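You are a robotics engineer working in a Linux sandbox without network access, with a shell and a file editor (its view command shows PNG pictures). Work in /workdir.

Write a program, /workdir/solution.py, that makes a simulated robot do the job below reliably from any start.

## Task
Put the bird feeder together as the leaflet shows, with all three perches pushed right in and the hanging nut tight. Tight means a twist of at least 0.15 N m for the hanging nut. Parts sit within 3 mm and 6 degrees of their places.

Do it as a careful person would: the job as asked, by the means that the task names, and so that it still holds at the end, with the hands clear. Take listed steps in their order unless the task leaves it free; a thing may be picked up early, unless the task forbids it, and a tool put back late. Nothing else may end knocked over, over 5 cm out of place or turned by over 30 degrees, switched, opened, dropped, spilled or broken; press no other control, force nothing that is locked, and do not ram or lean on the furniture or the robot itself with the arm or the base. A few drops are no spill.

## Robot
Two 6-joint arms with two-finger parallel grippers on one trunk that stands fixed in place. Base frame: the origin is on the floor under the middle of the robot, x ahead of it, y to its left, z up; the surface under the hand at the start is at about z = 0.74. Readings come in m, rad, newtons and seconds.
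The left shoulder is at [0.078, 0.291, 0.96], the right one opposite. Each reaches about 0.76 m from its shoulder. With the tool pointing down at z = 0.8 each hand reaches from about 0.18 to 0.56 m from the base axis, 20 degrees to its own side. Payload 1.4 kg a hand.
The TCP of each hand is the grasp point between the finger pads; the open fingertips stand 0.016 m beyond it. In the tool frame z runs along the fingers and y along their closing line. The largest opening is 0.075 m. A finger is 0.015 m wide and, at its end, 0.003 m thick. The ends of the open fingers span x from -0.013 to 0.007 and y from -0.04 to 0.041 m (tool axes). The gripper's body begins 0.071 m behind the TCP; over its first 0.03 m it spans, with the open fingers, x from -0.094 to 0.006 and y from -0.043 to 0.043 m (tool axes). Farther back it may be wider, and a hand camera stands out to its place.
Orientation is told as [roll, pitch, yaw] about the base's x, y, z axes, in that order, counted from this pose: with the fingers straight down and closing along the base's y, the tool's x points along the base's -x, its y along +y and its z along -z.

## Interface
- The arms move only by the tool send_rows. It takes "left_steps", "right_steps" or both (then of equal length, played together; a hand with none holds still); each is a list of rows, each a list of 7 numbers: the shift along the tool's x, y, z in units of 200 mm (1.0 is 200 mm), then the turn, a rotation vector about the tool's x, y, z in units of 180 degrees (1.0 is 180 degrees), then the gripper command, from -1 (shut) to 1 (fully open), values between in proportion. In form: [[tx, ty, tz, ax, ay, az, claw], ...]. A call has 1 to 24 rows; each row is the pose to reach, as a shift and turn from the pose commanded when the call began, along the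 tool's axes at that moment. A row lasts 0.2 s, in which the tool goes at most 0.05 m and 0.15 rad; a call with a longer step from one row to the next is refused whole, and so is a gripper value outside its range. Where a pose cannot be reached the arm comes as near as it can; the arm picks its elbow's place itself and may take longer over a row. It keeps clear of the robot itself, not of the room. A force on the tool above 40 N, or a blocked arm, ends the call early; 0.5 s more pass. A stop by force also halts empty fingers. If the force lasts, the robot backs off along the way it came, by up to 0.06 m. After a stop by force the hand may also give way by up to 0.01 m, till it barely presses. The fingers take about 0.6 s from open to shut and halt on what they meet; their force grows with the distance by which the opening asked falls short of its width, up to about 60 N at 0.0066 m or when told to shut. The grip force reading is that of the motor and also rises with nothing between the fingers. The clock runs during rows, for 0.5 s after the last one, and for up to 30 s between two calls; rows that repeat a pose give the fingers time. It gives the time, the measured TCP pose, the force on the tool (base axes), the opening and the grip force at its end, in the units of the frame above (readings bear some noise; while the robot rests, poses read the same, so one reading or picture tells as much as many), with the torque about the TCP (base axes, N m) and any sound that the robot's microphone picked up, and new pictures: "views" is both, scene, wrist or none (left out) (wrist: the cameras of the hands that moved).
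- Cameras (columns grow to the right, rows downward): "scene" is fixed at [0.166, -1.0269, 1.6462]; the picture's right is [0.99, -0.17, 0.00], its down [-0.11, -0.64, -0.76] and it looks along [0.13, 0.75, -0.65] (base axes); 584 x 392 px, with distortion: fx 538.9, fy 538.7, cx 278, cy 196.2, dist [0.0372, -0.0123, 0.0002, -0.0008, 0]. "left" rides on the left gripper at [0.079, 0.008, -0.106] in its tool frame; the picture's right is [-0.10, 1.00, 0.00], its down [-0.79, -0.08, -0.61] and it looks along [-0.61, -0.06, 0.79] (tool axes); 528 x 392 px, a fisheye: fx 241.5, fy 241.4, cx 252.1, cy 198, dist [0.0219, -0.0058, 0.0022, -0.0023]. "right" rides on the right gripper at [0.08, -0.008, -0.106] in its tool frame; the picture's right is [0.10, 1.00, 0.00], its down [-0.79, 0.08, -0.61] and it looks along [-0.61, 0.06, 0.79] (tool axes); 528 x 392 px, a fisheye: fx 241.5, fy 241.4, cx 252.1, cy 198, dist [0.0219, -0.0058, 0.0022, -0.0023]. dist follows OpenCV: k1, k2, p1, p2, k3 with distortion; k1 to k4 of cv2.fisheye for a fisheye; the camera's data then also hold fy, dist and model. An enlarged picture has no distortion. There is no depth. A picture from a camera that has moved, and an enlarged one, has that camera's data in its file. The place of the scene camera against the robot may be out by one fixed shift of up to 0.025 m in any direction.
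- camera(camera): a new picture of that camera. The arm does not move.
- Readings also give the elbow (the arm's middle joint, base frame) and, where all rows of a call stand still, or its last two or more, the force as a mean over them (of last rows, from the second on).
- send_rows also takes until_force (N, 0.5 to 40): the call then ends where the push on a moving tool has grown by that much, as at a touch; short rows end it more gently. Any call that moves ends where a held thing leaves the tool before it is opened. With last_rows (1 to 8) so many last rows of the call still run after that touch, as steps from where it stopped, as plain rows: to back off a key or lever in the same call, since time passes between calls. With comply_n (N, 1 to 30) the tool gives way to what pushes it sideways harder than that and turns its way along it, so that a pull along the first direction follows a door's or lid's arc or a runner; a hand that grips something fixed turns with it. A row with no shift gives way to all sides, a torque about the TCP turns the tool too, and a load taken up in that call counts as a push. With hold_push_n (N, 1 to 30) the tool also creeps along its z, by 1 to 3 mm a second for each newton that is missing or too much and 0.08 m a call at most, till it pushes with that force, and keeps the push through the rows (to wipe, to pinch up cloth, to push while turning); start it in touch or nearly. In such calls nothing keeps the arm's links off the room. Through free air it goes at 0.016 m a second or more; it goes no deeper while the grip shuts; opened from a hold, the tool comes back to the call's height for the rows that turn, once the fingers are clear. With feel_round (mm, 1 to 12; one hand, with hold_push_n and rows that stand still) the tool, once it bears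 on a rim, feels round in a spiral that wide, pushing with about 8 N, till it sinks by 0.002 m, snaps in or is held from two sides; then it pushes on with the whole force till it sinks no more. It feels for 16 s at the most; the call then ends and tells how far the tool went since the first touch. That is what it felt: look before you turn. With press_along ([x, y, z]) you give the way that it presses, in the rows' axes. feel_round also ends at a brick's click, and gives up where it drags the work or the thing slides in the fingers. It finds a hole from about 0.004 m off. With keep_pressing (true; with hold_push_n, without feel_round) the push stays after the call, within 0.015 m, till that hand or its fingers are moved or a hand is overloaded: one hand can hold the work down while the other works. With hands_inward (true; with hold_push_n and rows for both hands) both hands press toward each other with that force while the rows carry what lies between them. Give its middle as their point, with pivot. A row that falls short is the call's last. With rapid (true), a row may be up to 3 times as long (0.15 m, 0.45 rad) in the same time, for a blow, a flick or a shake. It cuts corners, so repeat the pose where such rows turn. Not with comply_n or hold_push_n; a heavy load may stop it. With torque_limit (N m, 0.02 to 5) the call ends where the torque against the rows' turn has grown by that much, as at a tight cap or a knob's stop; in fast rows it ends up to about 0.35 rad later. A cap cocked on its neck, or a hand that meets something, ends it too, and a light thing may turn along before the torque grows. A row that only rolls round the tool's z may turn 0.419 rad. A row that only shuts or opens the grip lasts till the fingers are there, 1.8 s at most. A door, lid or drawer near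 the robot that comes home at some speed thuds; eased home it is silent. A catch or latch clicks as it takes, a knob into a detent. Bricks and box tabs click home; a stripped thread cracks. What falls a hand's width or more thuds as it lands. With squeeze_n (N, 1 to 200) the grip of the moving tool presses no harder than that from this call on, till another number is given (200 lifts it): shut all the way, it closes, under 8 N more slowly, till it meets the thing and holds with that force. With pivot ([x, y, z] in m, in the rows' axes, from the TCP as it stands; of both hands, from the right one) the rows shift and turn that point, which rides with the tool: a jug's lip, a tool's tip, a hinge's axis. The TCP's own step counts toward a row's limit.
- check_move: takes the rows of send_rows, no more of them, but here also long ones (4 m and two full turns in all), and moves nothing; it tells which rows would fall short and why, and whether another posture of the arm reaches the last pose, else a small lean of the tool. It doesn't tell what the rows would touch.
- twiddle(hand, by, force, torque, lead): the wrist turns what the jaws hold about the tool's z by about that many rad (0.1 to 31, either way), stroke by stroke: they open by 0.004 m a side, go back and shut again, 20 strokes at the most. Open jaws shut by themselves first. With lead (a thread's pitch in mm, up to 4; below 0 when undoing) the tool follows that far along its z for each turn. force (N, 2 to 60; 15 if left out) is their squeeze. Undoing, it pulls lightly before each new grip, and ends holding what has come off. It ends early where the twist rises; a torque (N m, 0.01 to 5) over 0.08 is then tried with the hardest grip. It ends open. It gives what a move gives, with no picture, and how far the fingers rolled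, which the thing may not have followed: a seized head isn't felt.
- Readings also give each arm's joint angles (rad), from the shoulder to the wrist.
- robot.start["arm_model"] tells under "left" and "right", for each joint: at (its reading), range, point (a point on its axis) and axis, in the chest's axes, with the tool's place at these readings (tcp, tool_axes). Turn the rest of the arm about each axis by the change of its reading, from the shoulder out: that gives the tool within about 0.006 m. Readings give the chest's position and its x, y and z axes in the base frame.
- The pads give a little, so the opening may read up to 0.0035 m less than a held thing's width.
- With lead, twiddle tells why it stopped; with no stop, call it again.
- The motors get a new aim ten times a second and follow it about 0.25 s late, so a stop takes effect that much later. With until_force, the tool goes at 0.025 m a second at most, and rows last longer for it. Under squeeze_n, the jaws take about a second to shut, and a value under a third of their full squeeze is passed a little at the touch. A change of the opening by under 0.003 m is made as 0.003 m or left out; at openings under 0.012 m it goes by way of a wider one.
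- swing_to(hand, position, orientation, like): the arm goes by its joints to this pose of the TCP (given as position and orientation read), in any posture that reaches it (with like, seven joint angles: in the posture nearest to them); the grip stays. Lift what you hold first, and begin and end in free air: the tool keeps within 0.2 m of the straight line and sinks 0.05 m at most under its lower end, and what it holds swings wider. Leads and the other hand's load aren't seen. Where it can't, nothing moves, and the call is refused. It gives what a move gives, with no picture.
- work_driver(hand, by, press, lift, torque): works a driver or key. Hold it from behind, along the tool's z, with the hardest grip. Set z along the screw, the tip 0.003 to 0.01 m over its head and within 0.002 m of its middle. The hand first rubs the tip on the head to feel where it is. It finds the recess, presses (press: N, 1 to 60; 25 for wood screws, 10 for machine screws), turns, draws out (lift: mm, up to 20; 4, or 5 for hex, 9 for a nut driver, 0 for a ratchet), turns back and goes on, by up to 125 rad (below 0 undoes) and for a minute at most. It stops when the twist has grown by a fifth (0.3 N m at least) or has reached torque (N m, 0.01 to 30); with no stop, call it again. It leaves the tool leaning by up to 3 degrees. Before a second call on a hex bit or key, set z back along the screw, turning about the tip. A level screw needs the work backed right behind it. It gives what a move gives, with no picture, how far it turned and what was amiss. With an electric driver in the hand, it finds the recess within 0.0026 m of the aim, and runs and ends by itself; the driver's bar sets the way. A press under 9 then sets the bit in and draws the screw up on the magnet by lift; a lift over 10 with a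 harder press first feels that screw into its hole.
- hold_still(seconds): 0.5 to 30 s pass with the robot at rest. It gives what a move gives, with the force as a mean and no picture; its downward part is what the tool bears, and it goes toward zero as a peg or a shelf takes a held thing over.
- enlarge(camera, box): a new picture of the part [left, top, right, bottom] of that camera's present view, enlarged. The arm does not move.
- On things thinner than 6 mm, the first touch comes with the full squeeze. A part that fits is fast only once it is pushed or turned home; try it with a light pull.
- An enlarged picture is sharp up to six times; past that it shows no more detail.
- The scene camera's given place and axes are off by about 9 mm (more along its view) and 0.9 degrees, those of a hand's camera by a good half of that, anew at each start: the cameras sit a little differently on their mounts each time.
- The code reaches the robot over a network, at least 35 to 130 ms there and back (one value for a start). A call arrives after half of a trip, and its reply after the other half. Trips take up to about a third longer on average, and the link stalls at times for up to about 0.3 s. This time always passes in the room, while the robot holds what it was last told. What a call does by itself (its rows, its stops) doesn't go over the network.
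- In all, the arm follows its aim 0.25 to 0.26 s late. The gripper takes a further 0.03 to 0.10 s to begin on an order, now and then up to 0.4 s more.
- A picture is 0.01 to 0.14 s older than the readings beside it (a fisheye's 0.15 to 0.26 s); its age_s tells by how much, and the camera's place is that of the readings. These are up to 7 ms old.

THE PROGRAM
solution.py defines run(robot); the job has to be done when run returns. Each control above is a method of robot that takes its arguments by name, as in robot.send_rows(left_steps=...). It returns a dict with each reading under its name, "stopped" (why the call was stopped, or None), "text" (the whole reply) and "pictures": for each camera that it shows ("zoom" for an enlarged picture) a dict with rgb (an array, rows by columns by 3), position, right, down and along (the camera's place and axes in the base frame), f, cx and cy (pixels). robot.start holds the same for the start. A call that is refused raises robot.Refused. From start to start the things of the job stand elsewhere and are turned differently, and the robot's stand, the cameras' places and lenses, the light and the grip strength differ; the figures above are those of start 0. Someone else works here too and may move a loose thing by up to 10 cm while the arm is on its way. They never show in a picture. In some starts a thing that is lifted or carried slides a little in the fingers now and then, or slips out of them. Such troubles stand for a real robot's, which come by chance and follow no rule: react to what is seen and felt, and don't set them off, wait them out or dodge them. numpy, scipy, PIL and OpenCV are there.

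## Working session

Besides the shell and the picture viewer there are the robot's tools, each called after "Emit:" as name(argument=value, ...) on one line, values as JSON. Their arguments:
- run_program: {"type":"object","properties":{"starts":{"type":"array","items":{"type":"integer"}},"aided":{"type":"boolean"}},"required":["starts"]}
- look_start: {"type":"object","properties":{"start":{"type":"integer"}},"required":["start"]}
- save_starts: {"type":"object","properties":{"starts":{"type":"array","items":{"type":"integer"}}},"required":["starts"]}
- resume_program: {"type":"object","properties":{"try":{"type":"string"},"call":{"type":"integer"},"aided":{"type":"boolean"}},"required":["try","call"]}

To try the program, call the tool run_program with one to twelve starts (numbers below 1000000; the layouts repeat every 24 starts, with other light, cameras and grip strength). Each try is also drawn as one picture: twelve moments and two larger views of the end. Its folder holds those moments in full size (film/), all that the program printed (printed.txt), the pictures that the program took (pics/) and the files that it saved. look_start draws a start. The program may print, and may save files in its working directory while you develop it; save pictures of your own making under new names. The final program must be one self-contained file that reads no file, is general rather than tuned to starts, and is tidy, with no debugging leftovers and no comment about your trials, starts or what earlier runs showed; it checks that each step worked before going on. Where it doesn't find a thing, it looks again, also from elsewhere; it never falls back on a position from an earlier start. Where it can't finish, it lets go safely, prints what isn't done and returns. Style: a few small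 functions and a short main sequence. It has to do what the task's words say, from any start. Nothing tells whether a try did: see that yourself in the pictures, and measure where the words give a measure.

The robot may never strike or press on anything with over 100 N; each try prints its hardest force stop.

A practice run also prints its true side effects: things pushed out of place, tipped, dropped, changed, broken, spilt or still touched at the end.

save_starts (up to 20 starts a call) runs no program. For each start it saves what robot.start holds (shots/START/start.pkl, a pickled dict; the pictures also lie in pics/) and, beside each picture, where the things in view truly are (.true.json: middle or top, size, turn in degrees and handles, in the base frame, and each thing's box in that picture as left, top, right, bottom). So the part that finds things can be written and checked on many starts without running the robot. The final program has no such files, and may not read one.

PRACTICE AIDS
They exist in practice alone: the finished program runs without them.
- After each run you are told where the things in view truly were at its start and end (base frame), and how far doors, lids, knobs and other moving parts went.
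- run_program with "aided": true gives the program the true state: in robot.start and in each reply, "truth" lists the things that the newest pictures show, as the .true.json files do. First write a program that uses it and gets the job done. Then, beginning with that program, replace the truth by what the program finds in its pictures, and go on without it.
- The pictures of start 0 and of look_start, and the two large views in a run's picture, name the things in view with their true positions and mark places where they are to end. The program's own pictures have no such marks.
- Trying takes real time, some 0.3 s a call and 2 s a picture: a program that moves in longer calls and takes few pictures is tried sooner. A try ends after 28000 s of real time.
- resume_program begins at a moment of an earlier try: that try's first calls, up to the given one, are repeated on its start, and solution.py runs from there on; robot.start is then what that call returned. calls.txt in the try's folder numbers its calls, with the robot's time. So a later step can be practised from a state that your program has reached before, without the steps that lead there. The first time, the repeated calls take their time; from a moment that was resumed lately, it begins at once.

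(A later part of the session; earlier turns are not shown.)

```bash
cd /workdir; cat src/g_perch.py src/h_job.py
```

```text
# ---------------------------------------------------------------- fitting parts

HOME, MOUTH = 30 * MM, 48 * MM                     # how far out a tenon's tip is when home, and a socket's mouth

# Heights over the board at which a part meets its fit, is let go, and sits.
HEIGHTS = {kind: array(heights) * MM for kind, heights in {
    CONE: (182, 52, 13.5), COLLAR: (26, 13.5, 13.5), TUBE: (72.5, 63.5, 63.5), ROOF: (168, 139.5, 139.5),
    NUT: (182, 178, 178)}.items()}
NUT_SEAT, PITCH = 172.3 * MM, 1 * MM
EYE_GRIP = Grip(tip_grips(25, (0, -10), pi / 2), spin(Z, angles(24)), 5.1, 40, 35)


def doubt_across(part, base):
    """How unsure the part's place against its base is, across its own axis."""
    rows = (both(part.pose).T @ part.seen_from(base))[:2]
    return np.sqrt(np.linalg.eigvalsh(rows @ part.belief.cov @ rows.T).max())


def tenon_shows(arm, perch):
    """Whether the tenon of a held perch is not hidden by a green socket."""
    allow_slide(perch, 1)
    look(arm, perch)
    picture, pose = photograph(arm, perch), inv(arm.camera.pose) @ perch.pose
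    side = np.arctan2(*inv(pose)[1::-1, 3]) + np.linspace(-0.6, 0.6, 5)
    points = apply(pose, array([(4.1 * np.cos(a), 4.1 * np.sin(a), z) for a in side for z in range(2, 10)]) * MM)
    for solids, at in [(PERCH.solids, perch.pose), *arm.solids()]:
        points = points[first_hit(solids, inv(arm.camera.pose) @ at, np.zeros(3), points) > 1]
    return len(points) > 4 and np.median(sample(features(picture.rgb), picture.pixels(points[None]))[0, :, 1]) < 0.25


def enter(track, meet, depth, marks):
    """Brings a held part onto or into its base at this height, and so much deeper. It looks at the part and at
    these marks, with the other hand too if need be; where the part bears on a rim or goes past its socket,
    it backs off and tries again."""
    arm, part, eyes = track.arm, track.part, [track.arm]
    for attempt in range(5):
        track.settle(meet + 0.007, 1.5 * MM)
        allow_slide(part, 1)
        seen = []
        for eye in eyes:
            look(eye, part)
            seen += [look(eye, mark) for mark in marks]
        if attempt in (1, 3) or attempt == 0 and (doubt_across(part, track.base) > 0.6 * MM or not any(seen)):
            arm.other.grip(0)
            point = apply(track.base.pose @ track.frame, Z * (meet + 0.007))
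            if watch_across(arm.other, point, part.pose[:3, 2], 0.6 if part.kind is PERCH else 0.1):
                eyes = [arm, arm.other]
                arm.other.allow_play()
                seen += [look(arm.other, mark) for mark in marks]
                look(arm.other, part)
        if False in seen and not any(seen):
            raise Trouble("cannot see the feeder")
        track.settle(meet + 0.003, 0.7 * MM)
        if track.sink(meet - depth) or track.wiggle(meet - depth) or track.probe(meet + 0.003, meet - depth):
            if part.kind is not PERCH or not (tenon_shows(arm, part) or track.astray > 7 * MM):
                return
            arm.glide(shift(part.pose[:3, 2], meet + 0.007 - track.height) @ arm.pose, 0.25)
            allow_slide(part, 3)
            arm.allow_play()
        arm.bench.dish.loosen(spread(1, 1, 0, 0, 0, 1))
    raise Trouble("the %s does not go in" % part.kind.name)


def confirm(arm, part, marks):
    """Looks at a part on the feeder, from elsewhere too if need be; tells whether it is where it is believed.
    A perch is looked at from its side."""
    axis = part.pose[:3, 2] * (part.kind is PERCH)
    for steep in (0.7, 0.4) if axis.any() else (None, 0.7, 0.3):
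        if steep is None or watch(arm, part.middle, lambda joints, ways, distances: -3 * (
                abs(ways @ axis) + abs(ways[:, 2] - steep) + abs(distances - 0.22)) - 0.2 * norm(joints - arm.joints)):
            if [look(arm, thing) for thing in marks + [part]][-1]:
                return True
    return False


def check_seat(arm, part, marks, limits):
    """Makes sure that a part is within these limits of its seat, where it is believed, and gives how far off it is.
    One that was felt to go home need not show there, if it shows nowhere else."""
    base, seat, felt = part.parent, part.local, part.known
    part.known = True
    if not confirm(arm, part, marks):
        part.lose()
        if not sweep(arm.bench, [part]):
            if not felt:
                raise Trouble("cannot find the " + part.kind.name)
            print("not sure: the %s was felt to go home, but does not show there" % part.kind.name)
            part.place(base, seat, spread(1, 1, 1, 2, 2, 5))
        part.attach(base)
    off = inv(seat) @ part.local
    twisted = part.kind is COLLAR and abs(wrap(turned(Z, X, off[:3, 0]), COLLAR.period)) > 7 * DEG
    askew = twisted or off[2, 2] < np.cos(9 * DEG)
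    part.known, part.strayed = True, bool(askew or (abs(off[:3, 3]) > limits).any())
    if part.strayed:
        part.attach(None)
        raise Trouble("the %s is not in its place" % part.kind.name)
    part.seated = part.kind not in (PERCH, NUT)
    return off[:3, 3]


def plan_perch(bench, perch, detour):
    taken = [other.local[:3, 2] for other in bench.perches if other.parent is bench.collar]
    way = shift(Z, array([MOUTH + 0.012, HOME]))
    return best((*plan_carry(bench, perch, bench.collar.pose @ socket @ way, detour), socket)
                for socket in SOCKETS if all(axis @ socket[:3, 2] < 0.5 for axis in taken))


def fit_perch(bench, perch):
    collar = bench.collar
    if perch.parent is not collar:
        arm, hold, socket = prepare(bench, perch, lambda detour: plan_perch(bench, perch, detour))
        pick(arm, perch, hold)
        track = Track(arm, perch, collar, socket, [MOUTH + 0.012, HOME])
        watch_near(arm, collar.middle + 0.02 * Z, track.tool(MOUTH))
        if not any([look(arm, part) for part in (collar, bench.dish)]):
            raise Trouble("cannot see the feeder")
        arm.travel(track.tool(MOUTH + 0.017))
        with suppress(Slip):
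            enter(track, MOUTH, MOUTH - HOME - 0.004, [collar, bench.dish])
            arm.glide(track.tool(HOME), 0.25, 0 * Z)
            arm.press(-4 * perch.pose[:3, 2])
        let_go(arm, perch, collar)
        if is_home(arm, perch, socket):
            return
    push_home(bench, perch)


def is_home(arm, perch, socket):
    """Measures whether a perch that has just been pushed is right in."""
    bench = arm.bench
    perch.place(bench.collar, socket @ shift(Z, HOME), spread(0.4, 0.4, 3, 3, 3, 0.1), socket @ shift(Z, MOUTH - 0.004))
    bench.dish.loosen(spread(1.5, 1.5, 0, 0, 0, 1))
    return check_seat(arm, perch, [bench.collar], array([4, 4, 15]) * MM)[2] < 2 * MM


def beyond(perch, gap):
    return frame(apply(perch.pose, Z * (74 * MM + gap)))


def plan_push(bench, perch):
    """The mark, the arm, and the tool's pose against the fingertips, for pushing on the end of a perch."""
    inward = -perch.pose[:3, 2]
    tools = hand_poses(0 * Z, angles(18), np.arange(-0.9, 0.7, 0.25), (-0.5, 0, 0.5)) @ shift(Z, -0.01)
    tools = tools[(tools[:, :3, 2] @ inward > -0.3) & (tools[:, :3, 0] @ inward > -0.4)]
    ways = array([beyond(perch, 0.02), beyond(perch, 0)]) @ tools[:, None]
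    marks = [arm.rate(ways, [0], perch) for arm in bench.arms]
    return best((row.max(), arm, tools[row.argmax()]) for row, arm in zip(marks, bench.arms))


def push_home(bench, perch):
    """Pushes on the end of a perch with shut fingertips; the perches fit loosely, and work their way out in time."""
    for _ in range(4 * bench.nut.rides_on(bench.dish)):
        if plan_push(bench, perch)[0] == 0:
            turn_feeder(bench)
    mark, arm, tool = plan_push(bench, perch)
    arm.grip(0)
    if mark > 0:
        arm.travel(beyond(perch, 0.02) @ tool)
        perch.loosen(spread(0, 0, 2, 0, 0, 0), perch.local)
        if not any([look(arm, part) for part in (bench.dish, perch)]):
            raise Trouble("cannot see the feeder")
        arm.settle(beyond(perch, 0.013) @ tool, 2 * MM)
        arm.glide(shift(Z, MM) @ beyond(perch, -1.5 * MM) @ tool, 0.15)
        arm.press(-2.5 * perch.pose[:3, 2])
        arm.glide(beyond(perch, 0.02) @ tool)
    if not is_home(arm, perch, max(SOCKETS, key=lambda socket: socket[:3, 2] @ perch.local[:3, 2])):
        raise Trouble("a perch does not go right in")


def plan_stack(bench, part, detour):
    return plan_carry(bench, part, bench.dish.pose @ shift(Z, np.linspace(OVER, HEIGHTS[part.kind][1], 3)), detour)


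def plan_turning(bench):
    """The mark, the arm, and the tool's pose against the nut at the start of half a turn clockwise."""
    way = bench.dish.pose @ shift(Z, HEIGHTS[NUT][2]) @ spin(Z, -np.linspace(0, pi, 7))
    rated = [(rate_ways(arm, bench.nut, way, EYE_GRIP.poses, EYE_GRIP), arm) for arm in bench.arms]
    return best((marks.max(), arm, chain(EYE_GRIP.turns, EYE_GRIP.poses)[marks.argmax()]) for marks, arm in rated)


def last_steps(bench):
    """How well the nut can be put on and turned, and the perches be pushed, where the feeder stands."""
    mark = min(1, 2 * plan_turning(bench)[0])
    for perch in bench.perches:
        mark = mark and min(mark, 0.02 + 3 * plan_push(bench, perch)[0])
    return mark and min(mark, 8 * plan_stack(bench, bench.nut, 0.2)[0])


def stack(bench, part):
    dish, (_, stop, seat) = bench.dish, HEIGHTS[part.kind]
    if part.rides_on(dish):
        return
    arm, hold = prepare(bench, part, lambda detour: plan_stack(bench, part, detour),
                        lambda: last_steps(bench) if part in (bench.roof, bench.nut) else 1)
    if part is bench.collar:
        find_lugs(arm)
    pick(arm, part, hold)
    base = bench.collar if part is bench.tube else dish
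    track = Track(arm, part, base, shift(Z, -FLOOR * (base is not dish)), np.linspace(OVER, stop, 3))
    marks = [other for other in (bench.collar, bench.roof, dish) if other.rides_on(dish)]
    watch_near(arm, bench.rod.pose[:3, 3] - 0.06 * Z, track.tool(OVER))
    if not any([look(arm, other) for other in marks + [bench.rod]]):
        raise Trouble("cannot see the feeder")
    arm.travel(track.tool(OVER + 0.006))
    try:
        with suppress(Slip):
            lower(track, marks)
    except Trouble:
        arm.glide(track.tool(OVER + 0.006))
        raise
    let_go(arm, part, base)
    turn = turned(Z, X, part.local[:3, 0]) if part is bench.nut else turned(Z, X, track.frame[:3, 0])
    part.place(base, frame(track.frame[:3, 3] + Z * seat, Z * turn), spread(0.6, 0.6, 2, 1.5, 1.5, 3))
    check_seat(arm, part, marks[-1:], 4.5 * MM)


def lower(track, marks):
    """Brings a held part from over the rod down to where it is let go."""
    arm, part, (meet, stop, _) = track.arm, track.part, HEIGHTS[track.part.kind]
    if meet < 0.1:
        allow_slide(part, 1)
        look(arm, part)
        arm.glide(track.tool(meet + 0.025))
    enter(track, meet, min(meet - stop, 0.012), marks + [arm.bench.rod] * int(meet > 0.1))
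    if stop < meet - 0.013:
        park(arm.other)
        arm.glide(track.tool(stop + 0.008), 0.3)
        if not track.sink(stop):
            raise Trouble("the %s does not go down" % part.kind.name)


def follow_feeder(arm):
    """Finds by the perches how far the feeder has been turned clockwise, short of a third of a turn."""
    dish, before, picture = arm.bench.dish, arm.bench.dish.local, photograph(arm)
    dish.loosen(spread(1, 1, 0, 0, 0, 3))
    for perch in arm.bench.perches:
        perch.loosen(spread(0, 0, 0.7, 0, 0, 0))
    for dish.local in before @ spin(Z, -angles(30)[:10]):
        if any(measure(arm, perch, picture) for perch in arm.bench.perches):
            return turned(Z, dish.local[:3, 0], before[:3, 0])
    dish.local = before
    return 0.0


class Strokes:
    """Half turns of the nut by its eye. The hand's turn counts clockwise from its first pose against the nut."""

    def __init__(self, bench):
        self.dish, self.roof, self.nut = bench.dish, bench.roof, bench.nut
        mark, self.arm, self.first = plan_turning(bench)
        if mark == 0:
            raise Cramped("cannot reach the nut's eye")

    def tool(self, turn):
        return self.dish.pose @ shift(Z, self.nut.local[2, 3]) @ spin(Z, -turn) @ self.first

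    def reached(self, pose):
        return turned(Z, pose[:3, 1], self.tool(pi / 2)[:3, 1]) + pi / 2

    def swing(self, turn, **options):
        poses = self.tool(np.linspace(self.reached(self.arm.pose), turn, 40))
        return self.arm.follow(self.arm.joints_for(poses), **options)

    def begin(self):
        """Brings the open fingers round the eye."""
        arm = self.arm
        arm.grip(EYE_GRIP.gap)
        arm.travel(arm.pose_at(arm.way_out(self.tool(np.linspace(0, pi, 7)))[-1]))
        if not [look(arm, part) for part in (self.nut, self.roof)][-1]:
            raise Trouble("cannot see the feeder")
        arm.follow(arm.way_out([self.tool(self.reached(arm.pose))])[::-1], 0.3)

    def stroke(self, longest, push):
        """Turns the nut, pressing it down; tells whether the wrist felt it tight or the heavy feeder turned along."""
        arm, nut = self.arm, self.nut
        start = (turned(Z, nut.local[:3, 0], self.first[:3, 1]) + 0.3) % pi - 0.3
        self.swing(start)
        look(arm, self.roof)
        arm.settle(self.tool(start), 1.2 * MM)
        arm.grip(0, EYE_GRIP.squeeze)
        if not EYE_GRIP.holds(arm):
            raise Trouble("missed the nut's eye")
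        stopped = self.swing(min(pi, start + longest), push=-push * Z, torque_limit=0.3)
        end = self.reached(arm.pose)
        arm.grip(EYE_GRIP.gap)
        dragged = follow_feeder(arm)
        self.first = spin(Z, dragged) @ self.first
        height = max(nut.local[2, 3] - PITCH * (end - start) / 2 / pi, NUT_SEAT)
        nut.place(self.dish, frame(Z * height, Z * (turned(Z, X, self.first[:3, 1]) - end)),
                  spread(0.2, 0.2, 1, 0.2, 0.2, 5))
        return stopped or dragged > 20 * DEG

    def finish(self):
        way = self.arm.way_out(self.tool(np.linspace(0, pi, 7)))
        self.swing(self.reached(self.arm.pose_at(way[0])))
        self.arm.follow(way, 0.3)


def tighten(bench, nut):
    """Turns the nut until it seems tight, and bears that out with a short stroke that presses down harder."""
    strokes = Strokes(bench)
    strokes.begin()
    tight = any(strokes.stroke(2 * pi, 4) and strokes.stroke(0.7, 10) for _ in range(18))
    strokes.finish()
    confirm(strokes.arm, nut, [bench.roof])
    if not tight or nut.local[2, 3] > NUT_SEAT + 2.5 * MM:
        raise Trouble("the nut does not get tight")


def turn_feeder(bench):
    """Turns the whole feeder a little by its tight nut, taking half of its weight."""
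    strokes = Strokes(bench)
    strokes.begin()
    strokes.stroke(0.7, -FEEDER_WEIGHT / 2)
    strokes.finish()
    park(strokes.arm)


# ---------------------------------------------------------------- the job

def free_hands(bench):
    """Puts back what a hand still holds, and takes both hands away."""
    for arm in sorted(bench.arms, key=lambda arm: len(arm.held)):
        for part in [part for part in arm.held if part.parent is arm]:
            goals = free_places(bench, part, any_spots(bench))[:40] if part.picked_at is None else part.picked_at
            set_down(arm, part, goals)
        if arm.clearance(arm.joints[None])[0] < 0.005:
            arm.grip(min(arm.gap + 0.02, OPEN))
            with suppress(Trouble):
                arm.withdraw()
        park(arm)
    park(*bench.arms)


def lower_and_open(bench):
    """The last resort: brings what a hand holds straight down until it touches, and lets go of it."""
    for arm in bench.arms:
        if arm.held:
            drop = min(apply(part.pose, part.kind.skin)[:, 2].min() for part in arm.held) - BOARD
            path = arm.line(shift(Z, -drop) @ arm.pose)
            arm.follow(path[np.isfinite(path).all(1)], 0.3, until_force=6)
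            let_go(arm, next(part for part in arm.held if part.parent is arm), None)


def do_step(bench, step, part):
    if any(arm.held for arm in bench.arms):
        take_stock(bench, [bench.dish])
    free_hands(bench)
    take_stock(bench, bench.parts)
    for fallen in bench.parts * 3:
        if is_amiss(bench, fallen):
            pick_up_fallen(bench, fallen)
    step(bench, part)


def attempt(action, bench, *details):
    """Tries an action several times, by and by asking for an easier layout, and where it was cramped
    with less room to spare; tells whether it worked."""
    bench.slack, bench.left.shunned, bench.right.shunned = 0.0, [], []
    for bench.good in [0.15] * 4 + [0.25] * 3 + [0.35] * 3:
        try:
            action(bench, *details)
            return True
        except Trouble as why:
            print("trouble:", why)
            bench.slack = min(bench.slack + 1.5 * MM * isinstance(why, Cramped), 3 * MM)
            for arm in bench.arms:
                arm.shunned += [] if isinstance(why, Slip) else [arm.joints]
    return False


def steps(bench):
    """The leaflet's steps; at the end the perches are pushed home once more."""
    perches = [(fit_perch, perch) for perch in bench.perches]
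    return [(stack, bench.cone), (stack, bench.collar), *perches, (stack, bench.tube), (stack, bench.roof),
            (stack, bench.nut), (tighten, bench.nut), *perches]


def run(robot):
    bench = Bench(robot)
    ready = attempt(survey, bench) and attempt(find_parts, bench)
    to_do = steps(bench)
    while ready and to_do and attempt(do_step, bench, *to_do[0]):
        to_do.pop(0)
    if not attempt(free_hands, bench):
        attempt(lower_and_open, bench)
    for step, part in to_do:
        print("not done: %s (%s)" % (step.__name__.replace("_", " "), part.kind.name))
```

```bash
cd /workdir; cat src/b_belief.py; sed -n 1,140p src/a_geometry.py
```

```text
# ---------------------------------------------------------------- what is believed

class Body:
    """Something with a pose, kept in its parent's frame, and with six errors in the filter."""
    size = 6

    def __init__(self, belief, parent=None, local=SAME):
        self.belief, self.parent, self.local = belief, parent, local
        self.errors = belief.add(self)

    @property
    def pose(self):
        return self.local if self.parent is None else self.parent.pose @ self.local

    def jacobian(self):
        """The twist of this body for each error in the filter."""
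        result = np.zeros((6, len(self.belief.cov)))
        result[:, self.errors] = np.eye(6)
        if self.parent is None:
            return result
        offset = self.pose[:3, 3] - self.parent.pose[:3, 3]
        return both(self.parent.pose) @ result + lever(offset) @ self.parent.jacobian()

    def seen_from(self, other):
        return self.jacobian() - lever(self.pose[:3, 3] - other.pose[:3, 3]) @ other.jacobian()

    def correct(self, change):
        self.local = nudge(self.local, change)

    def place(self, parent, local, doubt, pivot=None):
        """Forgets what was known, and takes this pose with this covariance."""
        self.parent, self.local = parent, local
        self.belief.cov[self.errors] = self.belief.cov[:, self.errors] = 0
        self.loosen(doubt, pivot)

    def loosen(self, doubt, pivot=None):
        """Adds a covariance, which may be given about a pivot: a pose in the parent's frame."""
        change = np.eye(self.size) if pivot is None else lever(self.local[:3, 3] - pivot[:3, 3]) @ both(pivot)
        self.belief.cov[self.errors, self.errors] += change @ doubt @ change.T

    def attach(self, parent):
        """Lets the body ride on another, or on nothing, from now on, from where it is."""
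        change = np.eye(len(self.belief.cov))
        change[self.errors] = both(parent.pose).T @ self.seen_from(parent) if parent else self.jacobian()
        self.belief.cov = change @ self.belief.cov @ change.T
        self.parent, self.local = parent, inv(parent.pose) @ self.pose if parent else self.pose


class Belief:
    """An extended Kalman filter over the errors of all bodies."""

    def __init__(self):
        self.bodies, self.cov = [], np.zeros((0, 0))

    def add(self, body):
        self.bodies.append(body)
        self.cov = np.pad(self.cov, (0, body.size))
        return slice(len(self.cov) - body.size, len(self.cov))

    def update(self, jacobian, doubt, twist, information):
        """Takes in a twist that was fitted under the prior `doubt`, with the information that the fit added."""
        cross = self.cov @ jacobian.T
        change = cross @ solve(doubt, twist)
        self.cov = self.cov - cross @ solve(np.eye(6) + information @ doubt, information) @ cross.T
        self.cov = (self.cov + self.cov.T) / 2 + np.diag((0.05 * change) ** 2)
        for body in self.bodies:
            body.correct(change[body.errors])


class Part(Body):
    def __init__(self, belief, kind, parent=None, local=SAME):
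        super().__init__(belief, parent, local)
        self.kind, self.picked_at = kind, None
        self.known = self.strayed = self.seated = False

    @property
    def middle(self):
        return apply(self.pose, self.kind.middle)

    def rest(self, x, y, yaw, off):
        """Takes the part to rest on the board about here."""
        lean = 0.05 if self.kind.rest is SAME else 3
        height = {PERCH: 4, NUT: 1}.get(self.kind, 0.1)
        self.place(None, frame((x, y, BOARD), Z * yaw) @ self.kind.rest,
                   spread(off, off, height, lean, lean, 10 if self.kind.period else 0.1))
        self.known = True

    def rest_again(self, off):
        """Takes the part to rest on the board below where it was last believed."""
        self.rest(*spot_of(self.pose, self.kind), off)

    def lose(self):
        """Notes that the part is not where it was believed, and may have fallen."""
        self.rest_again(30)
        self.known, self.strayed = False, len(self.kind.falls) > 0

    def rides_on(self, body):
        return self is body or self.parent is body or isinstance(self.parent, Part) and self.parent.rides_on(body)


def spot_of(pose, kind):
    """The x, y and yaw of a part that rests on the board."""
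    x, y, _ = pose[:3, 0 if kind.rest is SAME else 2]
    return array([*apply(pose, kind.middle)[:2], np.arctan2(y, x)])


def turned(axis, start, end):
    return np.arctan2(np.cross(start, end) @ axis, (start * end).sum(-1) - (start @ axis) * (end @ axis))


class Linkage:
    """The six joints of an arm as the robot itself reckons them."""

    def __init__(self, start, side):
        model, real = start["arm_model"][side], [0, 1, 3, 4, 5, 6]
        chest, origin = array(start["chest axes"]), array(start["chest position"])
        self.zero, self.limits = array(model["at"])[real], array(model["range"])[real]
        self.points, self.axes = array(model["point"])[real] @ chest + origin, unit(array(model["axis"])[real] @ chest)
        self.tool = frame(array(model["tcp"]) @ chest + origin,
                          Rotation.from_matrix((array(model["tool_axes"]) @ chest).T).as_rotvec())
        to_wrist = np.linalg.lstsq(np.c_[self.axes[4], -self.axes[5]], self.points[5] - self.points[4], rcond=None)[0]
        self.wrist = self.points[4] + to_wrist[0] * self.axes[4]
        self.ahead = np.cross(self.axes[1], Z)

    def links(self, joints):
        """How far each link has moved from where it was at the zero readings."""
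        moves = frame(self.points, self.axes * (joints - self.zero)[..., None]) @ frame(-self.points)
        for k in range(1, 6):
            moves[..., k, :, :] = moves[..., k - 1, :, :] @ moves[..., k, :, :]
        return moves

    def forward(self, joints):
        return self.links(joints)[..., 5, :, :] @ self.tool

    def inverse(self, pose):
        """The joint angles, elbow up, for a pose of the tool; not a number where it is too far."""
        move, across = pose @ inv(self.tool), self.axes[1]
        wrist = move[..., :3, :3] @ self.wrist + move[..., :3, 3]
        swing = turned(Z, self.ahead, wrist - self.points[0])
        rest = rot(np.multiply.outer(-swing, Z)) @ move[..., :3, :3]
        pointing = rest @ self.axes[5]
        pitch = turned(across, np.cross(across, self.axes[5]), np.cross(across, pointing))
        rest = rot(np.multiply.outer(-pitch, across)) @ rest
        bend = turned(self.axes[4], self.axes[5], rest @ self.axes[5])
        rest = rot(np.multiply.outer(-bend, self.axes[4])) @ rest
        roll = turned(self.axes[5], across, rest @ across)
        shoulder, elbow, knuckle, hand = (complex((p - self.points[0]) @ self.ahead, p[2])
                                          for p in (*self.points[1:4], self.wrist))
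        goal = norm((wrist - self.points[0])[..., :2]) + 1j * wrist[..., 2] - (hand - knuckle) * np.exp(-1j * pitch)
        a, b, c = abs(elbow - shoulder), abs(knuckle - elbow), abs(goal - shoulder)
        with np.errstate(invalid="ignore"):
            upper = (goal - shoulder) / c * a * np.exp(1j * np.arccos((a * a + c * c - b * b) / (2 * a * c)))
            lift = -np.angle(upper / (elbow - shoulder))
            fold = -np.angle((goal - shoulder - upper) / (knuckle - elbow)) - lift
            joints = self.zero + np.stack([swing * self.axes[0, 2], lift, fold, pitch - lift - fold, bend, roll], -1)
            return self.limits.mean(1) + wrap(joints - self.limits.mean(1))

    def screws(self, joints, point):
        """The twist at this point of the tool for a turn of each joint."""
        moves = self.links(joints)
        axes = (moves[..., :3, :3] @ self.axes[..., None])[..., 0]
        through = (moves[..., :3, :3] @ self.points[..., None])[..., 0] + moves[..., :3, 3]
        point = moves[..., 5, :3, :3] @ apply(self.tool, point) + moves[..., 5, :3, 3]
        return np.concatenate([np.cross(axes, point[..., None, :] - through), axes], -1)


class Hand(Body):
    """Where a hand truly is. Its errors: shift of the base, joint offsets, sag, and play that changes with moves."""
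    size = 21
    OFFSETS, SAG, PLAY = slice(3, 9), slice(9, 15), slice(15, 21)
    PLAY_SIZE = array([0.08, 0.08, 0.08, 0.15, 0.15, 0.2]) * DEG
    WEIGHT_AT = array([-0.044, 0, -0.11])

    def __init__(self, belief, start, side):
        super().__init__(belief)
        self.side, self.linkage = side, Linkage(start, side)
        self.joints, self.gap = self.linkage.zero, OPEN
        self.values = np.zeros(self.size)
        self.values[self.SAG] = array([0, 0, 0, 3.5, 4, 0]) * DEG
        self.forget()
        self.camera, self.tips = Body(belief), Part(belief, TIPS, self)
        self.lens = Picture(start["pictures"][side])
        self.mount = inv(tool_pose(start, side)) @ self.lens.read_pose
        self.camera.place(self, self.mount, spread(3, 3, 5, 0.5, 0.5, 0.5), self.mount)

    def forget(self):
        """Doubts all that has been learnt of the arm's errors."""
        self.loosen(np.diag(np.r_[0.01, 0.008, 0.008, array([0.7, 0.7, 0.7, 3.5, 1.2, 3, 0, 2, 2, 2, 2, 1]) * DEG,
                                  self.PLAY_SIZE] ** 2))

    def allow_play(self):
        """Allows that the arm is a good deal off in its present posture."""
        self.loosen(np.diag(np.r_[np.zeros(self.PLAY.start), 5 * self.PLAY_SIZE] ** 2))

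    def load(self, joints):
        return -self.linkage.screws(joints, self.WEIGHT_AT)[..., 2]

    def bias(self, joints):
        return self.values[self.OFFSETS] + self.values[self.PLAY] + self.values[self.SAG] * self.load(joints)

    def pose_at(self, joints):
        return frame(self.values[:3]) @ self.linkage.forward(joints + self.bias(joints))

    def joints_for(self, pose):
        """The readings at which the hand truly is at this pose."""
        true = self.linkage.inverse(frame(-self.values[:3]) @ pose)
        return true - self.bias(np.nan_to_num(true) - self.values[self.OFFSETS])

    @property
    def pose(self):
        return self.local

    def jacobian(self):
        screws = self.linkage.screws(self.joints + self.bias(self.joints), np.zeros(3)).T
        result = np.zeros((6, len(self.belief.cov)))
        result[:, self.errors] = np.c_[np.eye(6)[:, :3], screws, screws * self.load(self.joints), screws]
        return result

    def correct(self, change):
        self.values = self.values + change
        self.local = self.pose_at(self.joints)

    def read(self, pose):
        """Takes a new reading of the tool's pose; the play is forgotten as far as the arm has moved."""
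        joints = self.linkage.inverse(pose)
        if np.isfinite(joints).all():
            play = np.arange(len(self.belief.cov))[self.errors][self.PLAY]
            kept = np.exp(-abs(joints - self.joints).max() / 0.3)
            self.belief.cov[play] *= kept
            self.belief.cov[:, play] *= kept
            self.belief.cov[play, play] += (1 - kept ** 2) * self.PLAY_SIZE ** 2
            self.values[self.PLAY] *= kept
            self.joints = joints
        self.local = self.pose_at(self.joints)

    def solids(self):
        return [(FINGERS[s], self.pose @ shift(Y, s * self.gap / 2)) for s in (1, -1)] + [(PALM, self.pose)]


def tool_pose(readings, side):
    turn = Rotation.from_euler("xyz", readings[side + "_orientation"]).as_rotvec()
    return frame(readings[side + "_position"], turn) @ FINGERS_DOWN
"""Puts the bird feeder together with two arms, guided by the cameras on the hands.

One Kalman filter holds the errors of both arms and cameras and the poses of all parts. It is fed by
fitting drawings of the parts to the edges in enlarged pictures. Grips and paths are planned on it.

Lengths are in metres, but in the drawings in millimetres. A pose is a 4x4 matrix, and most helpers
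take stacks of poses too. A twist is a shift and a rotation vector, about the pose's own origin.
"""
from contextlib import suppress

import cv2
import numpy as np
from numpy import array, pi
from numpy.linalg import inv, solve
from scipy.linalg import block_diag
from scipy.sparse.csgraph import dijkstra
from scipy.spatial import ConvexHull
from scipy.spatial.distance import cdist
from scipy.spatial.transform import Rotation

MM, DEG = 1e-3, pi / 180
X, Y, Z = np.eye(3)
SAME = np.eye(4)
TABLE, BOARD = 0.74, 0.749                     # heights of their tops
BOARD_SIZE = array([0.34, 0.84])
FINGERS_DOWN = np.diag([-1.0, 1, -1, 1])
OPEN = 0.075


class Trouble(Exception):
    """A step did not work out."""


class Slip(Trouble):
    """A part has slipped out of the fingers."""


class Cramped(Trouble):
    """No plan has the room or the reach that it needs."""


# ---------------------------------------------------------------- geometry

def norm(v):
    return np.linalg.norm(v, axis=-1)


def unit(v):
    return v / (norm(v)[..., None] + 1e-12)


def wrap(angle, period=2 * pi):
    return (angle + period / 2) % period - period / 2


def rot(v):
    return Rotation.from_rotvec(np.reshape(v, (-1, 3))).as_matrix().reshape(np.shape(v) + (3,))


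def frame(at=(0, 0, 0), turn=(0, 0, 0)):
    at, turn = np.broadcast_arrays(array(at, float), array(turn, float))
    pose = np.tile(SAME, at.shape[:-1] + (1, 1))
    pose[..., :3, :3], pose[..., :3, 3] = rot(np.array(turn)), at
    return pose


def shift(axis, length):
    return frame(at=np.multiply.outer(length, axis))


def spin(axis, angle):
    return frame(turn=np.multiply.outer(angle, axis))


def chain(*stacks):
    """Every product of one pose from each stack."""
    result = SAME[None]
    for stack in stacks:
        result = (result[:, None] @ np.reshape(stack, (1, -1, 4, 4))).reshape(-1, 4, 4)
    return result


def apply(pose, points):
    return points @ np.swapaxes(pose[..., :3, :3], -1, -2) + (pose[:3, 3] if pose.ndim == 2 else pose[..., None, :3, 3])


def nudge(pose, twist):
    return frame(pose[:3, 3] + twist[..., :3], twist[..., 3:]) @ frame(-pose[:3, 3]) @ pose


def twist_between(start, end):
    turn = Rotation.from_matrix(end[..., :3, :3] @ np.swapaxes(start[..., :3, :3], -1, -2)).as_rotvec()
    return np.concatenate([end[..., :3, 3] - start[..., :3, 3], turn], -1)


def lever(offset):
    """Turns a twist about one point into the same twist about a point at this offset."""
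    matrix = np.eye(6)
    matrix[:3, 3:] = np.cross(offset, np.eye(3))
    return matrix


def both(pose):
    """The pose's rotation, for both halves of a twist."""
    return np.kron(np.eye(2), pose[:3, :3])


def spread(*sigmas):
    """Covariance of a twist from six deviations in millimetres and degrees."""
    return np.diag((array(sigmas) * np.repeat([MM, DEG], 3)) ** 2)


def best(choices):
    """Of tuples that begin with a mark, the one with the highest."""
    return max(choices, key=lambda choice: choice[0])


def angles(count):
    return np.arange(count) * 2 * pi / count


def along(first, last, count):
    return first + (last - first) * (np.arange(count)[:, None] + 0.5) / max(count, 1)


# ---------------------------------------------------------------- drawings

class Lathe:
    """A solid of revolution from its (radius, height) outline, drawn counter-clockwise."""

    def __init__(self, outline, pose=SAME):
        self.pose, self.back = pose, inv(pose)
        self.a = array(outline, float) * MM
        self.b = np.roll(self.a, -1, 0)
        self.normal = unit(self.b - self.a)[:, ::-1] * [1, -1]
        self.real = self.a[:, 0] + self.b[:, 0] > 0

    def edges(self, eye, step):
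        """Points on rims and silhouettes, their tangents and outward directions, and which are sharp."""
        eye = apply(self.back, eye)
```

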